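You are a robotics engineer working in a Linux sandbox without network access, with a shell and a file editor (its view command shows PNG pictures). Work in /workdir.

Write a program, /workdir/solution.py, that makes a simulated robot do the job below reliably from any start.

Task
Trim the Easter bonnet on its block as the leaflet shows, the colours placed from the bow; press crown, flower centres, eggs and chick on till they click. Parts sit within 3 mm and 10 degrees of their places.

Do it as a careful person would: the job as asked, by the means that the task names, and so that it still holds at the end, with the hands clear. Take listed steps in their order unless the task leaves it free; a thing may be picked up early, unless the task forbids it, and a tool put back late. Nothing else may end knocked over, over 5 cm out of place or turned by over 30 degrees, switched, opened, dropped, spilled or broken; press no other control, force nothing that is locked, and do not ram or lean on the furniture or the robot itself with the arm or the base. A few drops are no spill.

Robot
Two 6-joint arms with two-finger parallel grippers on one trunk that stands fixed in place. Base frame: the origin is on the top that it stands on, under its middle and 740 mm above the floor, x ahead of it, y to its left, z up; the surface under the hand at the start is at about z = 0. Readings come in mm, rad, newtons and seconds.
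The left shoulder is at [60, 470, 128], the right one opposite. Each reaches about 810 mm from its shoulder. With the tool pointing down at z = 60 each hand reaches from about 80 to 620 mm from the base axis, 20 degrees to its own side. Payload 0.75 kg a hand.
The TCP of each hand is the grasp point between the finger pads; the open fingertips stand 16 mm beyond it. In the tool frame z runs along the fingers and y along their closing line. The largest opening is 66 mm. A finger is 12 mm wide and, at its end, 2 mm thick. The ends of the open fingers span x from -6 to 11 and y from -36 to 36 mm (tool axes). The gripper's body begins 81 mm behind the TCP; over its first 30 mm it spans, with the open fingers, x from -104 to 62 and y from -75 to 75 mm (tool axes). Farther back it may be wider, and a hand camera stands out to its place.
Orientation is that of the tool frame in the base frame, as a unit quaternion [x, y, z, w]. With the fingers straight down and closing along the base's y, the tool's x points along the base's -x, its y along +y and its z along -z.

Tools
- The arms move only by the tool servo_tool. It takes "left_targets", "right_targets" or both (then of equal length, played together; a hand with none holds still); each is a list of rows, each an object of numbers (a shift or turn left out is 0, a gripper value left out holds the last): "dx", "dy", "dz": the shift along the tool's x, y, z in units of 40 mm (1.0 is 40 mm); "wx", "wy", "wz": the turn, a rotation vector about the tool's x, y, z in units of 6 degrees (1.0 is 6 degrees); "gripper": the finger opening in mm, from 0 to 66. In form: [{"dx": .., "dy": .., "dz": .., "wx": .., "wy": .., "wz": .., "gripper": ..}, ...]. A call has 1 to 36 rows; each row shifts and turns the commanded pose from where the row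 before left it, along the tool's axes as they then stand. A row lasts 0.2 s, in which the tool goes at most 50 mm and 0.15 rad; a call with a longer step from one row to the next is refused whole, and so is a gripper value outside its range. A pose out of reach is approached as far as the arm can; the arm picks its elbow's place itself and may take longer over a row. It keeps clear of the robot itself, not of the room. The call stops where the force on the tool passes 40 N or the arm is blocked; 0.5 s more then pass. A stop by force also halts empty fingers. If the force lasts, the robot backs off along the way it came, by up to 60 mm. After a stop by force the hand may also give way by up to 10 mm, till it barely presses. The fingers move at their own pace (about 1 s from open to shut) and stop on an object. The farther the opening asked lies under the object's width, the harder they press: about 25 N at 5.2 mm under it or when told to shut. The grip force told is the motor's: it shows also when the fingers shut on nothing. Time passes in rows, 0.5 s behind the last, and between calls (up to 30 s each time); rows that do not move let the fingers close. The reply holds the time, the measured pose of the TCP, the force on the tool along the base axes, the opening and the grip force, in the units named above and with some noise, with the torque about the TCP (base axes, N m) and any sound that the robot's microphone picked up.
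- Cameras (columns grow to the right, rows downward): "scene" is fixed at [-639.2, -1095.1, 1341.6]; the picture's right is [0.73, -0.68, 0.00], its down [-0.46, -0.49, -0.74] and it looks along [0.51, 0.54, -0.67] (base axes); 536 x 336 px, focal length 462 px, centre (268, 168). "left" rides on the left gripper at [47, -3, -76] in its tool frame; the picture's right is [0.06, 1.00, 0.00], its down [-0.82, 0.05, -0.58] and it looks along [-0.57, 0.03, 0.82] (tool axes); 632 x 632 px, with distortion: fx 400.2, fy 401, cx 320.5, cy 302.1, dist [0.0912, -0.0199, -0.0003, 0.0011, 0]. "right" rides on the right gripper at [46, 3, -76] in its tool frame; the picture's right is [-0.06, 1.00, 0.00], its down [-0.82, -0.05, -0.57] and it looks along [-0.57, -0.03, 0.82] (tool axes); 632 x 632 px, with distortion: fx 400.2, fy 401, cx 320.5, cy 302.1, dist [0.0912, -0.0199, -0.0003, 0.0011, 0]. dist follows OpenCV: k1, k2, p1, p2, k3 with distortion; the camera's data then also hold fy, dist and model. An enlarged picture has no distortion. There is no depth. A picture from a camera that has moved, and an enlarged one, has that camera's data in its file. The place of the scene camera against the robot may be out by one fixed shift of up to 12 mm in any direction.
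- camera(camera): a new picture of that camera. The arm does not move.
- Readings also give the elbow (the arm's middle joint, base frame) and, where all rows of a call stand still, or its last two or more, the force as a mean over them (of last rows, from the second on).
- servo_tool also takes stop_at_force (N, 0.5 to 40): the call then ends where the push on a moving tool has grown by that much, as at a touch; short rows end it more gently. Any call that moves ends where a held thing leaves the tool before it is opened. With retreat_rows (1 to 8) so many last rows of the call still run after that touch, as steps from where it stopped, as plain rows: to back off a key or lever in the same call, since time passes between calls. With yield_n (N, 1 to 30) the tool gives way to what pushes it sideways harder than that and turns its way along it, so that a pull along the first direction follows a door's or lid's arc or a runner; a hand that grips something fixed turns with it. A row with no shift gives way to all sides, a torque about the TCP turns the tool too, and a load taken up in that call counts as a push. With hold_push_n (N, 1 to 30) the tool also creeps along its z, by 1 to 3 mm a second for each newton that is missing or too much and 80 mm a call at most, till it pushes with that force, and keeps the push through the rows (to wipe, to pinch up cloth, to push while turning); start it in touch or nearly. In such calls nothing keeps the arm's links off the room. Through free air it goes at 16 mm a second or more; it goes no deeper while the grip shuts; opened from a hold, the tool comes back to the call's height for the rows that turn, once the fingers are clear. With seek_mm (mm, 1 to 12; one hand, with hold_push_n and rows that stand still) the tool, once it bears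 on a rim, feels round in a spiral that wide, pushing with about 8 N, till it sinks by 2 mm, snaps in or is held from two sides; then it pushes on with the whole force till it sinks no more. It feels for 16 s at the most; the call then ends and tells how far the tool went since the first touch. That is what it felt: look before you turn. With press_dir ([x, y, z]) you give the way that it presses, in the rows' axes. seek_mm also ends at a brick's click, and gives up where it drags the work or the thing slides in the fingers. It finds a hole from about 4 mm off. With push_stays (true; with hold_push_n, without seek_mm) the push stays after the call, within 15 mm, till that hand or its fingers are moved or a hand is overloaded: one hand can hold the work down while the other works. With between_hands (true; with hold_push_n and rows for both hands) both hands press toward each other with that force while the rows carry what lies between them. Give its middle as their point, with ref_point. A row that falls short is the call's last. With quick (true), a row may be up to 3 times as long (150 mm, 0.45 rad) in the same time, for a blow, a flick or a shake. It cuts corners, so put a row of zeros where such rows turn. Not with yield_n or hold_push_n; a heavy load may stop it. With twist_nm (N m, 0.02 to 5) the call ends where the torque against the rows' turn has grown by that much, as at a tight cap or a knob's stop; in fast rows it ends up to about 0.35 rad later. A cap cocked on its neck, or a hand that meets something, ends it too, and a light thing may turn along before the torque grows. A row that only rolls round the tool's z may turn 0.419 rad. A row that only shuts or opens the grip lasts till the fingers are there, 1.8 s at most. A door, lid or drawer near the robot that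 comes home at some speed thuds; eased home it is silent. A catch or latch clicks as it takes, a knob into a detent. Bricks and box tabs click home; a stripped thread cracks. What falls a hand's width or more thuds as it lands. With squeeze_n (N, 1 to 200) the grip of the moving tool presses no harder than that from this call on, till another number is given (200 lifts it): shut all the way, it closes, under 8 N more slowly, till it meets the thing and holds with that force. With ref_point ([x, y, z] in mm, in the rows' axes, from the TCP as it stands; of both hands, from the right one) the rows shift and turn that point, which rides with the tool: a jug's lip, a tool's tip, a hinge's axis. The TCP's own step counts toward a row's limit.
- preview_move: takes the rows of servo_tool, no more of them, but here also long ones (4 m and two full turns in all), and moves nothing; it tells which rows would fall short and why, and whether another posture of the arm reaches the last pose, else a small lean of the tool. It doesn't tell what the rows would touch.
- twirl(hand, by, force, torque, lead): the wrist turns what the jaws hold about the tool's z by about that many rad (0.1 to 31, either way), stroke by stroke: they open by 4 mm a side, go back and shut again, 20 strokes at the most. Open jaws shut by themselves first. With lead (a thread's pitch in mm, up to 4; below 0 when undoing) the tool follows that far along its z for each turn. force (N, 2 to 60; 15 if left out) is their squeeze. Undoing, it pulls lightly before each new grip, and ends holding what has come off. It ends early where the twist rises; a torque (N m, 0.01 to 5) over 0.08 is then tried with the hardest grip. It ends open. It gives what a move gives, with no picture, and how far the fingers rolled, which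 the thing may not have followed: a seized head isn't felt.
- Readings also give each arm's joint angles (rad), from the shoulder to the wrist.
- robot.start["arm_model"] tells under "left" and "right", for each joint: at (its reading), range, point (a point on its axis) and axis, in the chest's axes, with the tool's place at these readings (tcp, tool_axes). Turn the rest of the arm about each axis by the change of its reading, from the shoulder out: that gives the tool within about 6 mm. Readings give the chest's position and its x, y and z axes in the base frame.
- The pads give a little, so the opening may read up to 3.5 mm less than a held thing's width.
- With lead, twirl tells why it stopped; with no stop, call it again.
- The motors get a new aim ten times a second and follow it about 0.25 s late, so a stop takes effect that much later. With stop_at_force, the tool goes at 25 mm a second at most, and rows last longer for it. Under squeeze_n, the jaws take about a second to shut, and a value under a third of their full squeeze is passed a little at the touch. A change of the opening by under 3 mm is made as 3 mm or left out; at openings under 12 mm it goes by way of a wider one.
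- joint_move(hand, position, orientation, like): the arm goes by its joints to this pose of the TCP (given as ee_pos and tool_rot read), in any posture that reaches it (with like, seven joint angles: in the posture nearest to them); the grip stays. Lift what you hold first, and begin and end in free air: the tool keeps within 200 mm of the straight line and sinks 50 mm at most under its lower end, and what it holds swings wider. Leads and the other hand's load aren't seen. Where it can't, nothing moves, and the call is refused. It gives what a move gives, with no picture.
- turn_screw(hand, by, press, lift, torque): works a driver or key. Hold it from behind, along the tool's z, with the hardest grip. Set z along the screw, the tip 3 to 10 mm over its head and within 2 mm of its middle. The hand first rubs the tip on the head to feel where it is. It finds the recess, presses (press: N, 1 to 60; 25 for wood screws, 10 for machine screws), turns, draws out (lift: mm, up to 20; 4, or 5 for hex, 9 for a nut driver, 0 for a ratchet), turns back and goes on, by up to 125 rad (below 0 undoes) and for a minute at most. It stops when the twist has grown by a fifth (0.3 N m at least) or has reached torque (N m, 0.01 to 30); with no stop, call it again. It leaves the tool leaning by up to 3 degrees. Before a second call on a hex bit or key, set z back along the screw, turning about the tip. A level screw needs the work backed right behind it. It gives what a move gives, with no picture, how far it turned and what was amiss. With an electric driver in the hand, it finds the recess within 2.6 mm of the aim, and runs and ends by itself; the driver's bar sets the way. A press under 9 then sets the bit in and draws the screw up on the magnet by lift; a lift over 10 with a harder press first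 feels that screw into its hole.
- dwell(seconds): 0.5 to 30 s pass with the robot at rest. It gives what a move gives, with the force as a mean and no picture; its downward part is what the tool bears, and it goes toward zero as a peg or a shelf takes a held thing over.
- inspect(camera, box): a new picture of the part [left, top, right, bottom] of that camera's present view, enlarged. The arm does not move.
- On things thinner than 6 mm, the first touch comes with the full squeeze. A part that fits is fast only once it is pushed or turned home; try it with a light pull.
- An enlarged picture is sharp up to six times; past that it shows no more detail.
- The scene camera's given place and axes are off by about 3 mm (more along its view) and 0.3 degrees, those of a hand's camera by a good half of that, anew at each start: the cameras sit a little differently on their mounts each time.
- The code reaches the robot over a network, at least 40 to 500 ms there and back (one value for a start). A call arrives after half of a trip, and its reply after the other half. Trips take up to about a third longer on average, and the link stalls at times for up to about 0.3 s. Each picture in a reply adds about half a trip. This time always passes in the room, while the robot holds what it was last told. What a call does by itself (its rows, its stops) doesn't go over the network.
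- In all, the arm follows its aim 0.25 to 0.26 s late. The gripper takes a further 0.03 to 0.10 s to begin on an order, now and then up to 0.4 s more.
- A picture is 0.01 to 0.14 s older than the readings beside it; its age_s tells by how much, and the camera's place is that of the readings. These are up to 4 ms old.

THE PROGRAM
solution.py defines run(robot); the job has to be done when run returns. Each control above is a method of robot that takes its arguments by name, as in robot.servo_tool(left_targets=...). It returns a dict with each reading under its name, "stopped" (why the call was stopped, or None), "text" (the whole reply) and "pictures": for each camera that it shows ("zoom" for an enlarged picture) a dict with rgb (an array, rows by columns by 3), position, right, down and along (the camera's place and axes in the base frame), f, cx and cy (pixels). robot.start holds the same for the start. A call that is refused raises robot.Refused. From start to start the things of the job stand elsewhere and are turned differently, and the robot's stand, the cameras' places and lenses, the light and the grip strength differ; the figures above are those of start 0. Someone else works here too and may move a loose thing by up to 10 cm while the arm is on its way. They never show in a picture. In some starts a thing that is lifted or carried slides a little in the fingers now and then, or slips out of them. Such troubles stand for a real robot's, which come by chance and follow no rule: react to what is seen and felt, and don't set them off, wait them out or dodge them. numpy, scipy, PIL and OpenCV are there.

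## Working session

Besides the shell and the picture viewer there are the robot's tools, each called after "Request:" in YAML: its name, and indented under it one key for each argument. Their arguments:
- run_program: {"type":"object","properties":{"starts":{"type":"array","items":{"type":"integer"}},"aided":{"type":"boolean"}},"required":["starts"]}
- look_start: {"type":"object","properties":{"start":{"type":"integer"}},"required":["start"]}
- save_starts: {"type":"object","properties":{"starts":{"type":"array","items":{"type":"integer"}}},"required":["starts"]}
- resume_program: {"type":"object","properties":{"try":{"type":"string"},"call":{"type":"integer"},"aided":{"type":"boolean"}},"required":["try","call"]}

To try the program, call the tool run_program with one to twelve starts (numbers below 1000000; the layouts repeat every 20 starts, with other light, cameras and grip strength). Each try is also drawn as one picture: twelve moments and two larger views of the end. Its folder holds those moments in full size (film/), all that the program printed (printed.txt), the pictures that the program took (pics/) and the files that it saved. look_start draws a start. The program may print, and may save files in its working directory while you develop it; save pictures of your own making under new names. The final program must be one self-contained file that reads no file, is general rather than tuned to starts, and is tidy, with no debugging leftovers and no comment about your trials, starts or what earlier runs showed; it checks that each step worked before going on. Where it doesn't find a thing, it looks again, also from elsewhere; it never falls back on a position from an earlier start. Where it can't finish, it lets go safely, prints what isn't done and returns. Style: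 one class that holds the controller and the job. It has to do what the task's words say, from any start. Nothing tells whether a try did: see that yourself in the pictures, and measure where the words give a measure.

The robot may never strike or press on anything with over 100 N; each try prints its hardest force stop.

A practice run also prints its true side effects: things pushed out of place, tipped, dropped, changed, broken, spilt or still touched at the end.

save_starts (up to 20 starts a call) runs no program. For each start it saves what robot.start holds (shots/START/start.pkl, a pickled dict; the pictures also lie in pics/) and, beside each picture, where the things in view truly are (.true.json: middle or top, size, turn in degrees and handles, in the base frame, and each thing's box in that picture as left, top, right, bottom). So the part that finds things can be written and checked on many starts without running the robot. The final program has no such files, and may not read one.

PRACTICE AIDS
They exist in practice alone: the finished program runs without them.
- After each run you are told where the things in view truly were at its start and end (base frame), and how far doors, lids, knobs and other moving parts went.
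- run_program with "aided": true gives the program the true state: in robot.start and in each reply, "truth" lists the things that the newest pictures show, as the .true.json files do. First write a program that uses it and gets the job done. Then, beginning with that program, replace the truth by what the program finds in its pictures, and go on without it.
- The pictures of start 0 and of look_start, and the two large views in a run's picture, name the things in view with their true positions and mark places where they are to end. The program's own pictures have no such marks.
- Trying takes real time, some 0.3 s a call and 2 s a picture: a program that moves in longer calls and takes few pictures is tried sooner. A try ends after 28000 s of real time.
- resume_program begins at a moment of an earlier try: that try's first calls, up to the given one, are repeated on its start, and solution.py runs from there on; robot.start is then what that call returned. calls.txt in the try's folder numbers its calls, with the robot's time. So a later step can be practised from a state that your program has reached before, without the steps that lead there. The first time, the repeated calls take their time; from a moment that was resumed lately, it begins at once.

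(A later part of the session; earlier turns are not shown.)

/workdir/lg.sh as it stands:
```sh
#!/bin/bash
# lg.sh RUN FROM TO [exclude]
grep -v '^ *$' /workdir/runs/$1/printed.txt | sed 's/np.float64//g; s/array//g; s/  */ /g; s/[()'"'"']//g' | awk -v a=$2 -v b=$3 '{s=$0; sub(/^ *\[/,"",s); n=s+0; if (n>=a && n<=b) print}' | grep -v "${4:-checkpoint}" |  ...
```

```bash
cd /workdir && ./lg.sh 058_start1 455 570 "route\|plan\|refit"
```

```text
[455 1006s r] settled 5 [-0.25 0.12 0.54]
[458 1008s r] hold 0.6 0.97 [0.06 0.04 0.06 0. 0.05 0.12] 49.7
[458 1008s r] entered [ 0.95 0.96 8.63 1.38 -0.61 0.73] [-1.5, 0.9, 7.5]
[461 1012s r] hold 0.64 0.97 [ 0.21 -0.06 -0.56 -0.21 0.98 -0.16] 49.7
[461 1012s r] bonnet 0.95 53.0 [-0.12 -0.01 0.15 -0.05 -0.16 1.86] 39.93
[464 1015s r] hold 0.69 0.97 [-0.06 -0.03 0.07 -0.25 0.03 -0.2 ] 49.7
[464 1015s r] bonnet 0.95 87.0 [-0.46 -0.02 0.07 -0.05 -0.1 -0.02] 40.0
[464 1015s r] below leaf, green None
[467 1021s r] settled 1 [ 0.09 0.27 -0.97]
[471 1024s r] hold 0.6 0.97 [-0. -0.03 0.14 -0.12 -0.26 -0.09] 49.7
[471 1024s r] entered [ 2.46 2.38 7.1 2.18 -1.24 0.77] [0.1, 1.7, 11.7]
[475 1038s r] hold 0.58 0.98 [ 0.02 0.01 0.21 0.28 -0.1 0.06] 49.7
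[477 1042s r] settled 0 [ 0.27 0.42 -4.54]
[479 1044s r] put 0.06 [-0.1 0.44 0.07 1.11 -0.3 -0.02]
[482 1049s r] in_place large [-125.59 -30.35 -46.34 0.02 0.06 -18.05]
[482 1049s r] move large, pink, 80 large, pink 2.14 left True 0.0 0.06 [155.7 31.35 8.5 ] 0.0
[489 1071s l] settled 1 [-0.57 0.14 -0.41]
[494 1076s l] gripped large -0.89 49.7 33.1 [ 2.83 0.44 -1.99]
[496 1078s l] hold 0.91 0.97 [ 0.25 0.08 -0.25 -0.25 0.1 0.03] 49.7
[498 1083s l] hold 0.91 0.96 [-0.01 0.02 -0.01 -0.1 -0.09 0.01] 49.7
[498 1083s l] bonnet 0.97 113.0 [-0.16 0.67 0.54 0.21 -0.19 -1.68] 40.54
[501 1086s l] hold 0.9 0.97 [-0.01 -0.01 0.01 0.03 -0.04 -0. ] 49.7
[501 1086s l] bonnet 0.98 225.0 [ 0.14 -0.05 0.16 0.07 0.04 0.03] 40.7
[501 1086s l] below leaf, green 0.95
[505 1094s l] settled 2 [-0.45 -0.04 -0.11]
[508 1096s l] hold 0.9 0.97 [ 0.33 0.02 -0.08 0. 1.15 -0. ] 49.7
[508 1096s l] entered [ 0.83 -0.13 8.52 -1.04 -0.36 -0.32] [-0.8, 0.9, 15.9]
[512 1114s l] hold 0.92 0.98 [ 0.04 -0.01 0.01 0. 0.11 0. ] 49.7
[512 1114s l] bonnet 0.96 75.0 [ 1.46 -0.99 -0.34 -0.21 0.45 0.46] 40.36
[515 1118s l] hold 0.93 0.97 [ 0.02 0. -0.03 -0.06 0.06 -0.01] 49.7
[515 1118s l] bonnet 0.98 153.0 [ 0.05 0.17 0.09 -0.08 -0.02 0.09] 40.45
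[515 1118s l] below leaf, green 0.92
[519 1126s l] settled 2 [-0.33 -0.12 -0.1 ]
[522 1129s l] hold 0.92 0.98 [-0.01 -0.02 -0.01 -0.01 -0.03 -0.05] 49.7
[522 1129s l] entered [ 1.18 -1.45 9.55 -1.65 -1.4 -0.01] [0.3, 0.7, 16.2]
[528 1157s l] hold 0.92 0.98 [-0.02 0.02 -0.01 -0.01 -0.08 0.04] 49.7
[528 1157s l] bonnet 0.95 57.0 [-1.4 0.09 0.17 0.09 -0.04 -0.68] 40.62
[531 1160s l] hold 0.91 0.97 [ 0.01 0. -0.01 -0. 0. -0.01] 49.7
[531 1160s l] bonnet 0.97 106.0 [-0.07 -0.05 0.03 0.07 0.06 -0.03] 40.65
[531 1160s l] below leaf, green 1.0
[537 1173s l] settled 4 [0.39 0.04 0.35]
[540 1176s l] hold 0.91 0.97 [-0.01 0.02 -0.03 -0.02 -0.04 0.01] 49.7
[540 1176s l] entered [ 0.11 -0.34 8.22 -1.24 -1.31 -0.16] [-1.7, 1.4, 12.5]
[544 1193s l] hold 0.9 0.96 [-0.01 0. 0. 0.06 -0.04 0.11] 49.7
[544 1193s l] bonnet 0.93 38.0 [ 0.17 0.48 -0.04 -0.04 -0.26 -0.8 ] 40.61
[547 1197s l] hold 0.93 0.97 [ 0.01 -0.02 0. 0.02 0.01 -0.05] 49.7
[547 1197s l] bonnet 0.96 90.0 [ 0.05 0.02 0.13 0.28 -0.19 -0.02] 40.74
[547 1197s l] below leaf, green 0.98
[551 1205s l] settled 2 [-0.13 -0.04 -0.45]
[556 1210s l] hold 0.91 0.97 [-0.05 -0.02 -0.01 0.01 -0.21 -0.05] 49.7
[556 1210s l] entered [ 1.11 -1.26 3.81 -1.85 -1.55 0.01] [-1.9, 2.8, 17.7]
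[557 1212s l] lowered -5.71 [-3.93 1.13 -5.71 -1.52 -1.07 -0.18] [-4.1, 5.7, 15.3]
[561 1218s l] bonnet 0.93 52.0 [ 1.8 -0.61 -0.1 -0.22 0.08 -0.31] 40.64
[561 1218s l] seat large 0.3 0.99
[566 1231s l] inspect large, pink 0.47 0.94 0.45 [282.85 67.94 64.38] 31 50.2
[566 1231s l] in_place large [ -0.39 0.13 10.01 -27.93 -12.42 11.99]
[566 1231s l] move large, pink, 80 large, pink 4.31 left True 24.62 0.2 [282.85 67.94 64.38] 30.56
```

```bash
cd /workdir; ls; wc -l src/*.py; cat src/50_job.py
```

```text
__pycache__
dev.py
devjob.py
exp
lg.sh
mk.sh
mont.py
old
pics
rs.sh
runs
shots
solution.py
src
start0
tmp
   125 src/10_kin.py
   103 src/20_shapes.py
   256 src/30_vision.py
   343 src/35_detect.py
   139 src/40_space.py
    98 src/45_grips.py
   318 src/50_job.py
   237 src/55_look.py
   122 src/60_plan.py
   287 src/65_handle.py
  2028 total
# ---------------------------------------------------------------- the job

# The leaflet's steps: the part, and the angle of its pin counter-clockwise from the bow (None: in the middle).
STEMS, PEGS = (80, 200, 320), (20, 140, 260)
STEPS = [(("brim", "straw"), None), (("crown", "straw"), None), (("band", "lilac"), None),
         *((("leaf", "green"), angle) for angle in STEMS),
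         *((("large", colour), angle) for colour, angle in zip(("pink", "lilac", "purple"), STEMS)),
         *((("small", colour), angle) for colour, angle in zip(("purple", "white", "pink"), STEMS)),
         *((("centre", "gold"), angle) for angle in STEMS),
         *((("egg", colour), angle) for colour, angle in zip(("blue", "orange", "lime"), PEGS)),
         (("nest", "brown"), None), (("chick", "gold"), None)]
# For each part: the height of its seat over the brim's underside, that of the tip it slips over, and its turn from the bow.
SEATS = {"brim": (0, 27.5, 0), "crown": (DECK, 27.5, 0), "band": (DECK, DECK + CROWN_TOP, 0),
         "leaf": (3.3, STEM_TOP, 30), "large": (6.4, STEM_TOP, 0), "small": (9.3, STEM_TOP, 30),
         "centre": (11.7, STEM_TOP, 0), "egg": (DECK, PEG_TOP, 0),
         "nest": (38.3, DECK + CROWN_PIN_TOP, 0), "chick": (41, DECK + CROWN_PIN_TOP, 0)}
# The parts that click home: the point where fingertips can press them, and how far apart the fingers are for that.
CLICKING = {"crown": (UP * CROWN_TOP, 28), "centre": (UP * 24, 0), "egg": (UP * 33.9, 0), "chick": (HEAD + UP * 9.4, 0)}
PATIENCE = 70    # actions that one step may take
MISHAPS = (RuntimeError, ValueError, cv2.error)
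BRIM_SLACK = [5, 5, 1, 0.006, 0.006, 0.1]
# Places to look from: bearing and distance from the shoulder, height, and the tool's lean, roll and sideways lean.
HOME = (10, 300, 300, 0, 0, 0)
LOOKOUTS = [(10, 300, 310, -8, 0, 0), (35, 290, 310, -8, 0, 0), (60, 300, 300, -10, 30, 10), (85, 330, 290, -5, -30, -10),
            (85, 460, 230, 0, 60, 0), (65, 480, 220, 0, -70, 20), (50, 420, 260, -5, -110, 0), (45, 380, 250, -10, 70, -25),
            (20, 350, 280, -5, 120, 0), (10, 330, 300, 0, 90, 0), (10, 400, 260, -5, 60, 0), (40, 460, 260, 25, 0, 0)]
RUN_IN = 11.
ROW_UNITS = np.repeat([40, 6 * DEG], 3)
SAG = np.array([0, -2.65, -2.5, -12, -12, 0]) / 1000     # how far each joint's aim has to lead it for each N m of weight,
STICK = np.array([4.8, 2.5, 7.2, 1.8, 1.8, 4]) / 1000       # how far to overcome its friction,
DRAG = np.array([0, 1.3, 0, 0, 0, 0]) / 1000            # and how much that grows with the weight


def lookout(hand, bearing, distance, height, lean, roll, side):
    """Joint angles for a place to look from; the left arm's are mirrored."""
    bearing, roll, side = np.array([bearing, roll, side]) * DEG * (-1 if hand == "left" else 1)
    rot = spin(2, bearing) @ spin(0, side) @ downward(0, lean * DEG) @ spin(2, roll)
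    return joints(hand, pose(SHOULDER[hand] * [1, 1, 0] + spin(2, bearing) @ [distance, 0, height], rot))


def seat_of(step, brim):
    (kind, _), angle = step
    height, _, twist = SEATS[kind]
    place = spin(2, (angle or 0) * DEG) @ [ORBIT * (angle is not None), 0, height]
    return brim @ standing(place, twist * DEG)


class Milliner:
    """Drives both arms and trims the bonnet."""

    def __init__(self, robot):
        self.robot = robot
        self.q, self.command, self.opening, self.given_mounts, self.tables = {}, {}, {}, {}, {}
        self.errors = {hand: np.zeros(len(ERROR_SPREAD)) for hand in HANDS}
        self.things, self.failed, self.heights, self.field, self.wall = [], [], None, None, np.inf
        self.adrift = set()     # the hands whose aim isn't known exactly since a stop
        self.hand, self.held, self.clicked, self.mishap = "left", None, False, None
        self.read(robot.start)
        for hand in HANDS:
            self.given_mounts[hand] = inv(links(hand, self.q[hand])[0]) @ given_frame(robot.start["pictures"][hand])
        self.mounts = dict(self.given_mounts)

    def note(self, *words):
        pass

    def show(self, *words):
        pass

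    # ------------------------------------------------------------ moving

    def listen(self, reply):
        self.clicked |= any(word in str(reply.get("heard")) for word in ("snap", "click"))

    def read(self, reply):
        self.reply = reply
        self.listen(reply)
        for hand in HANDS:
            rot = Rotation.from_quat(reply[hand + "_tool_rot"]).as_matrix()
            self.q[hand] = joints(hand, pose(reply[hand + "_ee_pos"], rot))
            self.opening[hand] = reply[hand + "_grip_width"]

    def tool(self):
        return true_tool(self.hand, self.q[self.hand], self.errors[self.hand])

    def solve(self, tools, hand=None):
        return true_joints(hand or self.hand, tools, self.errors[hand or self.hand])

    def leeway(self, q, hand=None):
        """Below zero, these joint angles are out of reach."""
        return leeway(hand or self.hand, q, self.wall)

    def near(self, tool):
        """Joint angles for that pose, with the tool leaning outward as much as it takes to reach it."""
        axis = np.cross(tool[:3, 3] - SHOULDER[self.hand], UP)
        q = self.solve(np.array([nudged(tool, np.r_[0, 0, 0, axis / norm(axis) * lean * DEG]) for lean in range(0, 30, 3)]))
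        return q[np.argmax(np.minimum(self.leeway(q), 0.04))]

    def play(self, aims, opening=None, may_stop=False, **options):
        """Send the working arm's aim through these poses, one a row. False if it was stopped, where that may be."""
        hand, ends, aims = self.hand, [self.command[self.hand], *aims], []
        for start, end in zip(ends, ends[1:]):
            step = gap(end, start)
            aims += [*between(start, end, 2 + int(max(norm(step[:3]) / 45, norm(step[3:]) / 0.14)))[1:]]
        for first in range(0, len(aims), 36):
            rows, command = [], self.command[hand]
            for tool in aims[first:first + 36]:
                step = gap(inv(command) @ tool, pose())
                step = np.r_[step[:3].round(1), step[3:].round(3)]
                command = command @ nudged(pose(), step)
                rows.append(dict(zip(("dx", "dy", "dz", "wx", "wy", "wz"), (step / ROW_UNITS).tolist())))
            if opening is not None:
                rows[0]["gripper"] = float(np.clip(opening, 0, WIDEST))
            self.read(self.robot.servo_tool(**{hand + "_targets": rows}, **options))
            self.command[hand] = links(hand, self.q[hand])[0] if self.reply["stopped"] else command
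            if self.reply["stopped"] or "out of reach" in self.reply["text"]:
                self.adrift.add(hand)
            if self.reply["stopped"] and not may_stop:
                raise RuntimeError(self.reply["stopped"])
            if self.reply["stopped"]:
                return False
        return True

    def follow(self, path, pace, opening=None, **options):
        """Move along a joint path at that many mm a row, leading the soft joints by what weight and friction take."""
        if self.leeway(path).min() < -0.1:
            raise RuntimeError("the way is out of reach")
        walked = np.r_[0, np.cumsum(strides(self.hand, path))]
        ease = 0.3 * (walked[-1] > 2 * pace)
        count = int(np.ceil(walked[-1] / pace * (1 + ease)))
        shares = np.arange(1, count + 1) / count
        shares = shares - ease * np.sin(2 * np.pi * shares) / (2 * np.pi)
        rows = np.array([np.interp(shares * walked[-1], walked, joint) for joint in path.T]).T
        ways = np.clip(np.diff(rows, axis=0, prepend=path[:1]) * count / 0.001, -1, 1)
        rows, ways = np.vstack([rows, rows[-1], rows[-1], rows[-1]]), np.vstack([ways, ways[-1], ways[-1], np.zeros(6)])
        weight = gravity(self.hand, rows)
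        return self.play(links(self.hand, rows + SAG * weight + ways * (STICK + DRAG * np.abs(weight)))[0], opening, **options)

    def glide(self, tool, pace=10., opening=None, **options):
        """Move the TCP straight to that pose."""
        return self.follow(self.solve(between(self.tool(), tool)), pace, opening, **options)

    def shift(self, steps, **options):
        """Shift the aim by these steps, one a row, without turning it; the joints then trail it steadily."""
        return self.play(shifted(self.command[self.hand], np.cumsum(steps, 0)), **options)

    def sink(self, depth, pace=2.5, **options):
        count = int(np.ceil(abs(depth) / pace))
        return self.shift([-UP * depth / count] * count, **options)

    def lower(self, tool, beyond=0.):
        """Sink to the height of that pose or till something is in the way. How much is left to go."""
        left = self.tool()[2, 3] - tool[2, 3]
        for limit in (np.inf, 3, 3, 3):
            depth = min(left + beyond, limit)
            if depth < 0.8:
                break
            self.sink(depth)
            before, left = left, self.tool()[2, 3] - tool[2, 3]
            if before - left < 0.25 * depth:
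                break
        return left

    def relax(self):
        self.glide(self.tool())

    def settle(self, tool, point=FINGERTIP, tolerance=0.5):
        """Come down to that pose from above, and again with a better aim till that point of the tool is in its place."""
        self.glide(shifted(tool, UP * RUN_IN))
        q, arm = self.q[self.hand], (tool[:3, 3] - SHOULDER[self.hand]) * [1, 1, 0]
        trail = gap(*links(self.hand, q + np.outer([1, 0], STICK * [0, 1, 1, 0, -1, 0]))[0])[:3]
        self.shift([(trail - UP * RUN_IN) / 5] * 5)
        for attempt in range(7):
            off = (carry(tool, point[None]) - carry(self.tool(), point[None]))[0]
            if norm(off * [1, 1, 0.25]) < tolerance * (1 + attempt / 10):
                break
            swing = np.cross(UP, arm)
            swing *= STICK[0] * np.clip(swing @ off / norm(arm) / 0.4, -1, 1)
            self.shift([UP * RUN_IN + 0.8 * off + swing, 0 * UP, 0 * UP, -swing, *np.outer([0.3, 0.25, 0.2, 0.15, 0.1], -UP * RUN_IN)])
        self.note("settled", attempt, off)

    def rise(self, height, pace=8.):
        self.follow(np.array([self.near(shifted(self.tool(), UP * lift)) for lift in np.linspace(0, height, 6)]), pace)

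    def set_fingers(self, opening, rows=1, **options):
        return self.play(self.command[self.hand][None].repeat(rows, 0), opening, True, **options)

    def grip(self, width=0.):
        """Shut the fingers hard, or with just the force that pinches a soft part to that width."""
        for force in (1, 1.5, 2, 2.5, 3, 4, 5) if width else [200]:
            self.set_fingers(0, 6 if width else 2, squeeze_n=force)
            if width and self.opening[self.hand] <= width:
                break

    def room(self, *ignored, hollow=False):
        """All that is in the way but these things; the space under the bonnet's brim counts as free only if hollow."""
        posts = [np.zeros((0, 5))]
        for thing in self.things:
            if thing.known != LOST and all(thing is not other for other in (*ignored, self.held)):
                posts.append(posts_of(thing))
                if hollow and thing.step and thing.kind == "brim":
                    posts[-1][0, 3:] = BLOCK_TOP + 3, BLOCK_TOP - 9
        return SimpleNamespace(field=self.field, posts=np.vstack(posts))

    def headroom(self, path, opening=0.):
        """How far the hand and what it holds stay off all things, at each of these joint angles."""
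        balls = hand_balls(max(opening, self.opening[self.hand]))
        if self.held:
            points = carry(self.held.hold, part_points(self.held.kind))
            balls = np.vstack([balls, np.c_[points, np.zeros(len(points))]])
        return leeway_in(self.room(), true_tool(self.hand, path, self.errors[self.hand]), balls)

    def route(self, goal, opening):
        """The best joint path to these joint angles that clears the room: lifted and drawn in as far as it needs to be."""
        hand = self.hand
        ends = np.array([self.q[hand], goal])
        tools, best = true_tool(hand, ends, self.errors[hand]), (np.inf, None)
        inward = (SHOULDER[hand] - tools[:, :3, 3]) * [1, 1, 0]
        for level, pull in ((level, pull) for level in (0, 60, 85, 110, 140, 180, 240) for pull in (0, 0.1, 0.25)):
            lifted = shifted(tools, np.maximum(level - tools[:, 2, 3:], 0) * UP + pull * inward)
            corners = np.vstack([ends[0], self.solve(lifted) if level or pull else ends, ends[1]])
            if np.isnan(corners).any():
                continue
            path = np.vstack([np.linspace(a, b, n, endpoint=False) for a, b, n in zip(corners, corners[1:], (8, 50, 8))] + [goal])
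            free, steps = self.headroom(path, opening), strides(hand, path)
            walked = np.r_[0, np.cumsum(steps)]
            wanted = np.minimum(14, np.minimum(free[0] + 0.3 * walked, free[-1] + 0.3 * (walked[-1] - walked)))
            cost = walked[-1] + 40 * max(0, np.max(wanted - free)) ** 2
            cost += 1e7 * max(0, min(0, self.leeway(ends).min()) - 0.01 - self.leeway(path).min())
            best = min(best, (cost, path), key=lambda pair: pair[0])
        self.note("route", round(best[0]), round(strides(hand, best[1]).sum()))
        return best[1]

    def travel(self, goal, opening=None):
        """Go to these joint angles, clear of all things."""
        if self.leeway(goal) < -0.05:
            raise RuntimeError("the place is out of reach")
        if self.hand in self.adrift:
            self.jump(self.q[self.hand] if self.leeway(self.q[self.hand]) > -0.1 else lookout(self.hand, *HOME))
        self.follow(self.route(goal, opening or 0), 20 if self.held else 26, opening)
        if norm(links(self.hand, goal)[0][:3, 3] - self.reply[self.hand + "_ee_pos"]) > 40:
            self.adrift.add(self.hand)
            raise RuntimeError("the arm didn't get there")

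    def jump(self, q):
        """Let the robot itself take the arm to these joint angles, which gives it a known aim."""
        hand = self.hand
        aim = links(hand, q + SAG * gravity(hand, q))[0]
        like = np.insert(q * ([-1, 1, 1, -1, 1, -1] if hand == "left" else 1), 2, 0)
        self.read(self.robot.joint_move(hand=hand, position=aim[:3, 3].tolist(), like=like.tolist(),
                                        orientation=Rotation.from_matrix(aim[:3, :3]).as_quat().tolist()))
        self.command[hand] = aim
        self.adrift.discard(hand)

    def use(self, hand):
        """Let this hand do the work, with the other one out of its way."""
        if hand != self.hand:
            self.travel(lookout(self.hand, *HOME))
            self.hand = hand

    # ------------------------------------------------------------ looking

    def picture(self):
        reply = self.robot.camera(camera=self.hand)
        self.listen(reply)
        return reply["pictures"][self.hand]

    def view_of(self, hand, picture):
        view = make_view(picture, self.tables[hand])
        view.hand, view.q = hand, joints(hand, view.frame @ inv(self.given_mounts[hand]))
        return view

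    def place_view(self, view):
        view.tool = true_tool(view.hand, view.q, self.errors[view.hand])
        view.frame = view.tool @ self.mounts[view.hand]
        hide(view, fingers(self.opening[view.hand], (0, 20, 40, 60, 85)), view.tool)
        return view

    def look(self):
        return self.place_view(self.view_of(self.hand, self.picture()))

    def survey(self):
        """Look the table over with both hands; from that, learn the arms' errors, the things' places and the room."""
        for self.hand in HANDS[::-1]:
            self.jump(lookout(self.hand, *HOME))
        views = []
        for self.hand in HANDS:
            pictures = []
            for place in [*LOOKOUTS, HOME]:
                self.follow(np.linspace(self.q[self.hand], lookout(self.hand, *place), 20), 26)
                pictures += [self.picture()] if place != HOME else []
            self.tables[self.hand] = table_colour(pictures)
            own = [self.view_of(self.hand, picture) for picture in pictures]
            self.mounts[self.hand] = mount_by_fingers(own, self.mounts[self.hand], WIDEST)
            views += [self.place_view(view) for view in own]
        plain = [sort for sort in COUNT if sort[0] not in ROLLING]
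        for doubt, sorts in ((1., [sort for sort in plain if sort[0] in ("block", "brim", "large", "leaf")]), (0.2, plain)):
            sightings = [found for view in views for found in spot(view, sorts, doubt)]
            sure = [found for found in sightings if found.quality > 0.6 and found.bare > 0.4 and found.shown > 0.45]
            self.errors = calibrate(sure, self.mounts, self.errors)[0]
            local = [inv(found.view.frame) @ found.frame for found in sightings]
            views = [self.place_view(view) for view in views]
            for found, frame in zip(sightings, local):
                found.frame = found.view.frame @ frame
        sightings += [found for view in views for found in spot(view, [sort for sort in COUNT if sort[0] in ROLLING])]
        self.things = gather(sightings, views)
        self.heights, self.wall = chart_room(views, [thing for thing in self.things if thing.known != LOST])
        self.field = distance_field(self.heights)

    def the(self, kind):
        return next(thing for thing in self.things if thing.kind == kind)

    def without(self, view, things):
        """The picture with these things blotted out."""
        view = altered(view)
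        for thing in things:
            hide(view, SHAPES[thing.kind], view.tool @ thing.hold if thing is self.held else thing.frame, 4)
        return view
```

```bash
cd /workdir; cat src/65_handle.py; cat lg.sh; cat devjob.py; cat exp/full.py
```

```text
    # ------------------------------------------------------------ handling

    def pick(self, thing, move):
        """Look at the part from close by, take it and lift it. False if it wasn't as expected."""
        def grip_on_it():
            return most_like(grips(thing.kind, thing.frame)[0], move.tool)

        self.use(move.hand)
        tool, lift = move.tool, UP * (move.tool[2, 3] - grip_on_it()[2, 3])
        above = UP * (np.max(posts_of(thing)[:1 if thing.kind == "crown" else None, 3]) + 6 - carry(tool, FINGERTIP[None])[0, 2])
        self.travel(self.near(shifted(tool, UP * (110 if thing.kind == "brim" else HOVER))), astride(move.width))
        for stage in range(4):
            if not self.refit(thing):
                return False
            aimed, tool = tool, shifted(grip_on_it(), lift)
            if norm(gap(tool, move.tool)[:3]) > 12:
                return False
            if stage and norm(gap(tool, aimed)[:2]) < 1:
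                break
            self.settle(shifted(tool, above), tolerance=0.7)
        left = self.lower(tool, 2.5 * upturned(thing.kind, thing.frame))
        self.relax()
        if left > 3 + (len(self.failed) > 1) or not self.refit(thing):
            self.note("not down", left)
            return False
        self.grip(SOFT.get(thing.kind, 0) * move.width)
        self.note("gripped", thing.kind, left, self.opening[self.hand], self.reply[self.hand + "_finger_force"], gap(self.tool(), tool)[:3])
        if not (0.6 if thing.kind in SOFT else 0.85) * move.width - 2 < self.opening[self.hand] < move.width + 4:
            self.set_fingers(astride(move.width), 2)
            return False
        self.held, thing.hold, thing.hold_quality, thing.width = thing, inv(self.tool()) @ thing.frame, 0.7, move.width
        thing.hold[1, 3] -= middle(thing.kind, thing.hold)[1]
        self.rise(30)
        self.check_hold(self.look())
        return True

    def nudge(self, thing):
        """Push a part that can't be gripped where it lies."""
        hand, start, end = self.plan_nudge(thing)
        self.failed.append((hand, start))
        self.use(hand)
        self.travel(self.near(shifted(start, UP * HOVER)))
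        self.grip()
        self.settle(shifted(start, UP * 25), tolerance=1.5)
        thing.known = ROUGH
        if self.lower(start) < 5:
            thing.frame = shifted(thing.frame, 0.5 * gap(end, start)[:3])
            self.glide(end, 4, may_stop=True)
            self.glide(start, 8)
        self.rise(HOVER)

    def let_go(self, height=HOVER):
        """Open the fingers a little and draw them off upward."""
        self.relax()
        thing, self.held = self.held, None
        thing.frame, thing.known = self.tool() @ thing.hold, ROUGH
        self.set_fingers(max(self.opening[self.hand] + 4.5, thing.width + 3.5), 2)
        self.rise(height, 7)

    def put(self, goal):
        """Set the held part down on the table."""
        thing = self.held
        self.travel(self.near(shifted(goal, UP * 25) @ inv(thing.hold)))
        if thing.known == SURE:
            self.check_hold(self.look())
        tool = goal @ inv(thing.hold)
        if lean_of(tool) > MAX_LEAN + 0.1:
            return
        self.settle(shifted(tool, UP * 8), tolerance=5)
        left = self.lower(tool, 1.)
        self.note("put", left, gap(self.tool() @ thing.hold, goal) * [1, 1, 1, 57, 57, 57])
        steady = thing.known == SURE and left < 3 and tilt(goal) < 0.01 and thing.kind != "chick"
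        self.let_go(35)
        if steady:
            thing.frame, thing.known = standing([*thing.frame[:2, 3], 0], heading(thing.frame[:3, 0])), SURE

    def set_down(self):
        """Lay the held part on the table, however it sits in the fingers."""
        thing, spots = self.held, self.free_spots(self.held)
        tools = pose(spots + UP * 60, downward(heading(spots - SHOULDER[self.hand])))
        tool = tools[np.argmin(self.effort(self.hand, tools, WIDEST, self.room()))]
        fall = min(levels(thing.kind, tool @ thing.hold).min(), carry(tool, FINGERTIP[None])[0, 2] - 3)
        self.put(shifted(tool @ thing.hold, -UP * fall))

    def sighting(self, tool, point):
        """The tool's pose, shifted sideways so that its camera sees the point past what it holds."""
        camera, ray = (tool @ self.mounts[self.hand])[:3, 3], tool[:3, 2] - 0.1 * tool[:3, 0]
        return shifted(tool, point - camera - ray * (point[2] - camera[2]) / ray[2])

    def slip_on(self, step, goal):
        """Bring the held part over its pin or post and lower it to its seat. False if it doesn't get there."""
        thing, (height, tip, _) = self.held, SEATS[self.held.kind]
        on_brim, clear, views = thing.kind != "brim", tip - height, []
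        misses = sum(norm((tool @ thing.hold - goal)[:3, 3]) < 8 for _, tool in self.failed)
        aside = spin(2, 2.4 * misses)[:, 0] * np.clip(misses - 1, 0, 1.5)

        def seat(lift):
            return shifted(self.seat(step, goal), UP * lift + aside * (lift > 0))

        def over(lift):
            return seat(lift) @ inv(thing.hold)

        for stage in range(2):
            if stage:
                self.travel(self.near(over(clear + 20)))
                self.glide(over(clear + 10))
            else:
                outlooks = np.array([self.near(self.sighting(over(clear + lift), seat(clear)[:3, 3]) if on_brim else over(clear + lift))
                                     for lift in range(23, 100, 8)])
                self.travel(outlooks[np.argmax(np.minimum(self.headroom(outlooks), 12))])
            views.append(self.look())
            self.check_hold(views[-1])
            if on_brim and not self.check_bonnet(views) and stage:
                self.the("block").known = ROUGH
                return False
            if lean_of(over(0)) > SEAT_LEAN + 0.15:
                return False
        self.check_below(views[0], step)
        self.settle(over(clear + 5), thing.hold[:3, 3])
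        self.lower(over(clear - 8))
        self.check_hold(self.look())
        off = gap(self.tool() @ thing.hold, seat(clear - 8))
        self.note("entered", off * [1, 1, 1, 57, 57, 57], self.reply[self.hand + "_force"])
        if off[2] < 4 and norm(off[3:5]) < 0.15:
            left = self.lower(over(0), 1.5) if thing.kind != "chick" else 0
            self.note("lowered", left, gap(self.tool(), over(0)) * [1, 1, 1, 57, 57, 57], self.reply[self.hand + "_force"])
            if left < 3.5 or self.clicked:
                return True
        self.rise(over(clear + 15)[2, 3] - self.tool()[2, 3], 5)
        if not on_brim:
            self.the("block").known = ROUGH
        return False

    def press(self, sideways):
        """Push down, harder and harder, till there is a click; give up if the hand slides off sideways by that much."""
        start = self.tool()
        for _ in range(12):
            moved = gap(self.tool(), start)
            if self.clicked or self.reply[self.hand + "_force"][2] > 32 or moved[2] < -10 or norm(moved[:2]) > sideways:
                break
            if not self.sink(3, may_stop=True):
                break
            self.note("press", gap(self.tool(), start)[:3], self.reply[self.hand + "_force"])

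    def tap(self, thing, step):
        """Press the part on its pin home with the fingertips. True if it clicked."""
        point, opening = CLICKING[thing.kind]
        rots = downward(np.arange(24)[:, None] * np.pi / 12, LEANS[[0, 1, 3]]).reshape(-1, 3, 3)

        def tools():
            return pose(carry(thing.frame, point[None]) - rots @ FINGERTIP, rots)

        room = self.room(thing, *self.stack(step))
        costs = [self.effort(hand, tools(), opening, room) + 10 * lean_of(tools()) ** 2 + (hand != self.hand) for hand in HANDS]
        side, k = np.unravel_index(np.argmin(costs), np.shape(costs))
        self.failed.append((HANDS[side], tools()[k]))
        self.use(HANDS[side])
        self.travel(self.near(shifted(tools()[k], UP * HOVER)))
        self.clicked = False
        self.refit(thing)
        self.set_fingers(opening, 2, squeeze_n=200)
        self.settle(shifted(tools()[k], UP * 5), tolerance=0.7)
        self.lower(tools()[k], 1.)
        self.press(5)
        self.relax()
        self.rise(35)
        return self.clicked

    # ------------------------------------------------------------ the steps

    def undone(self):
        return [step for step in STEPS if all(thing.step != step for thing in self.things)]

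    def tick_off(self, thing, step):
        thing.frame, thing.step, thing.known, self.failed = self.seat(step, thing.frame), step, SURE, []
        if thing.kind == "brim":
            self.the("block").known = ROUGH
        self.note("DONE", step)

    def next_part(self, step):
        """The part to deal with next: one astray on the bonnet or under its brim, else the step's own or what lies in that."""
        block = self.the("block").frame[:3, 3]
        loose = [thing for thing in self.things if not thing.step and thing.kind != "block"]
        own = [thing for thing in loose if thing.sort == step[0]]
        urgent = [thing for thing in own if thing.known == LOST]
        urgent += [thing for thing in loose if thing.known != LOST and thing.kind != "brim"
                   and norm((middle(thing.kind, thing.frame) - block)[:2]) < 95 + SHAPES[thing.kind].radius]
        thing = urgent[0] if urgent else own[0] if len(own) == 1 else min(own, key=lambda thing: self.plan(thing, step).cost)
        return next((other for other in loose if LOST not in (thing.known, other.known) and rides(other, thing)), thing)

    def fetch(self, step):
        """With empty hands, do what the step calls for next: look for its part, press it home, free it or pick it up."""
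        thing = self.next_part(step)
        if thing.known != SURE:
            self.locate(thing)
        elif thing.sort == step[0] and self.in_place(thing, step):
            if thing.kind in CLICKING and not any(self.tap(thing, step) for _ in range(3)):
                print(f"The {thing.sort[1]} {thing.kind} was pressed hard, but no click was heard.")
            self.tick_off(thing, step)
        else:
            move, place = self.plan(thing, step), middle(thing.kind, thing.frame)
            misses = sum(norm(tool[:3, 3] - place) < 45 for _, tool in self.failed)
            self.note("move", step, thing.sort, move.cost, *([move.hand, move.seating, lean_of(move.tool) / DEG, tilt(move.goal) / DEG] if move.cost < np.inf else []), place, tilt(thing.frame) / DEG)
            if move.cost > 90 or misses % 5 == 4:
                return self.nudge(thing)
            self.failed.append((move.hand, move.tool))
            if self.pick(thing, move):
                self.failed.pop()
            else:
                thing.known = ROUGH
                self.rise(35)

    def deliver(self, step):
        """Seat the held part, or put it down where it can be taken better."""
        thing, self.clicked = self.held, False
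        move = self.plan(thing, step) if thing.known == SURE == self.the("block").known else None
        if move is None or move.cost == np.inf:
            self.set_down()
        elif not move.seating:
            self.put(move.goal)
        elif not self.slip_on(step, move.goal):
            self.failed.append((self.hand, move.goal @ inv(thing.hold)))
        else:
            if thing.kind in CLICKING and thing.kind != "chick" and not self.clicked:
                self.grip()
                self.press(3)
            self.let_go()
            if self.clicked if thing.kind in CLICKING else thing.kind == "brim" or self.check_seat(thing, step):
                self.tick_off(thing, step)

    def advance(self):
        """Take the next action toward the first step that isn't done."""
        if self.held:
            self.deliver(self.undone()[0])
        elif self.the("block").known != SURE:
            self.review()
        else:
            self.fetch(self.undone()[0])

    def withdraw(self):
        """Put down what is held, and bring the hand up out of the way."""
        if self.held:
            self.set_down()
        self.travel(lookout(self.hand, *HOME), WIDEST)

    def recover(self):
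        """After a mishap, feel whether the part is still in the fingers, and draw the hand up."""
        thing = self.held
        if thing:
            self.set_fingers(0, 8)
            if self.opening[self.hand] < 0.4 * thing.width:
                self.held, thing.frame, thing.known = None, self.tool() @ thing.hold, LOST
                self.set_fingers(astride(thing.width, 4), 2)
        if self.leeway(self.q[self.hand]) < 0:
            self.sink(-50, 10, may_stop=True)
        elif self.tool()[2, 3] < 200:
            self.rise(30)
        if self.held and thing.known == SURE:
            self.check_hold(self.look())

    def attempt(self, action):
        """Carry out the action, after recovering from an earlier mishap. False if there is a new one."""
        try:
            if self.mishap:
                self.mishap = None
                self.recover()
            action()
        except MISHAPS + (self.robot.Refused,) as mishap:
            self.note("MISHAP", mishap, self.held and self.held.sort, self.tool()[:3, 3])
            self.mishap = str(mishap) or "an error"
        return not self.mishap

    def work(self):
        """Go through the steps till all are done or one has had all its tries; at the end the hands are empty and clear."""
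        if any(self.attempt(self.survey) for _ in range(3)):
            spent = Counter()
            while (steps := self.undone()) and spent[steps[0]] < PATIENCE:
                spent[steps[0]] += 1 if self.attempt(self.advance) else 3
            any(self.attempt(self.withdraw) for _ in range(5))
        if self.mishap:
            print("Stopped:", self.mishap)
        for (kind, colour), _ in self.undone():
            print(f"Not done: the {colour} {kind} isn't in its place.")


def run(robot):
    Milliner(robot).work()
#!/bin/bash
# lg.sh RUN FROM TO [exclude]
grep -v '^ *$' /workdir/runs/$1/printed.txt | sed 's/np.float64//g; s/array//g; s/  */ /g; s/[()'"'"']//g' | awk -v a=$2 -v b=$3 '{s=$0; sub(/^ *\[/,"",s); n=s+0; if (n>=a && n<=b) print}' | grep -v "${4:-checkpoint}" | cut -c1-${W:-150}
import pickle,os,time,glob,traceback
np.set_printoptions(precision=2,suppress=True,linewidth=200)
class Cap(BaseException): pass
class Tap:
    def __init__(s,robot): s.robot=robot;s.n=0;s.start=robot.start;s.time=0;s.truth=None;s.odd=None;s.Refused=robot.Refused;s.cap=1e9;s.t0=time.time();s.real=1e9
    def __getattr__(s,name):
        def call(**kw):
            if s.time>s.cap or time.time()-s.t0>s.real: raise Cap()
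            r=getattr(s.robot,name)(**kw);s.n+=1;s.time=r.get('time_s',s.time)
            if r.get('truth'): s.truth=r['truth']
            odd=[l for l in r['text'].split('\n') if l.strip() and 'joints allow' not in l and 'stops so far' not in l and not l.startswith(('left_','right_','time_s','chest','truth'))]
            if odd and name!='camera' and odd!=s.odd: print(f'  [{s.n}] TEXT',str(odd)[:300],[k for k in r if not k.startswith(('left','right','time_s','chest','truth','text','stopped','pictures'))])
            if name!='camera': s.odd=odd
            return r
        return call
def draw(view,fits,scale=1):
    im=cv2.resize(np.clip(view.rgb[:,:,::-1]/SHADES,0,255).astype(np.uint8),None,fx=scale,fy=scale,interpolation=cv2.INTER_CUBIC)
    for form,frame,*txt in fits:
        P=[outline(view,s,frame)[0] for s in form.solids.values()]+[r[0][facing(view,r,frame)] for r in form.creases]
        for u in project(view,carry(frame,np.vstack(P))): cv2.circle(im,tuple(int(v) for v in np.clip((u+.5)*scale,-999,9999)),0,(0,0,255),-1)
    return im
class Dev(Milliner):
    def __init__(s,robot,ck=None):
        c=Tap(robot)
        if ck:
            s.__dict__.update(pickle.load(open(ck,'rb')));s.robot=c;c.n=s.calls;s.clicked=False;s.field=distance_field(s.heights);patch(s);s.read(robot.start if 'left_ee_pos' in robot.start else s.reply)
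        else: super().__init__(c)
    def note(s,*w):
        if w[0]=='route' and w[1]<w[2]+5: return
        if w[0]=='MISHAP':
            s.mishaps=getattr(s,'mishaps',0)+1;w=(*w,'@',' < '.join(f'{f.name}:{f.lineno}' for f in traceback.extract_tb(w[1].__traceback__)[::-1]))
        print(f'[{s.robot.n} {s.robot.time:.0f}s {s.hand[0]}]',*[np.round(x,2) if isinstance(x,(float,np.ndarray)) else x for x in w])
    def save(s,tag=''):
        s.calls=s.robot.n;d={k:v for k,v in s.__dict__.items() if k not in('robot','field')};d['reply']={k:v for k,v in s.reply.items() if k!='pictures'}
        d['heights']=np.float32(s.heights)
        pickle.dump(d,open(f'ck_{s.calls}.pkl','wb'));s.note('checkpoint',tag)
    def look(s):
        p=s.picture();v=s.place_view(s.view_of(s.hand,p));v.n=s.robot.n
        pickle.dump(dict(pic={k:x for k,x in p.items() if k!='rgb'},png=cv2.imencode('.png',p['rgb'])[1],hand=s.hand,opening=dict(s.opening),things=s.things,held=s.held,truth=s.robot.truth),open(f'v_{v.n}.pkl','wb'))
        return v
    def show(s,view,*fits):
        cv2.imwrite(f'd_{view.n}.jpg',draw(view,[(SHAPES[k] if isinstance(k,str) else k,f) for k,f in fits]),[cv2.IMWRITE_JPEG_QUALITY,92])
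    def tick_off(s,thing,step):
        super().tick_off(thing,step);s.save()
def patch(m):
    if not hasattr(m,'failed'): m.failed=[]
    m.held=getattr(m,'held',None);m.mishap=None
    m.adrift=getattr(m,"adrift",set());m.wall=getattr(m,"wall",None) or GRID[0,(m.heights==900).all(0),1].min()
    for t in m.things:
        if not hasattr(t,'known'): t.known=ROUGH if t.kind in ROLLING else SURE
    for sort,count in COUNT.items():
        m.things+=[part(sort,pose([300,0,0]),LOST) for _ in range(count-sum(t.sort==sort for t in m.things))]
class Dev2(Dev):
    def survey(s):
        super().survey();s.save('survey')
        for t in s.things: print('THING',t.sort,middle(t.kind,t.frame).round(1),round(tilt(t.frame)/DEG),t.known)
def run(robot):
    t0=time.time();m=Dev2(robot);m.robot.cap=4300;end=''
    try:
        m.work();m.show(m.look())
    except Cap: end='CAP'
    except Exception: end=traceback.format_exc()[-600:];print(traceback.format_exc())
    print(' '*3100,'END',end,'undone',len(m.undone()),'mishaps',getattr(m,'mishaps',0),m.robot.n,'calls',round(m.robot.time),'s sim',round(time.time()-t0),'s real',round(time.process_time()),'s cpu')
```

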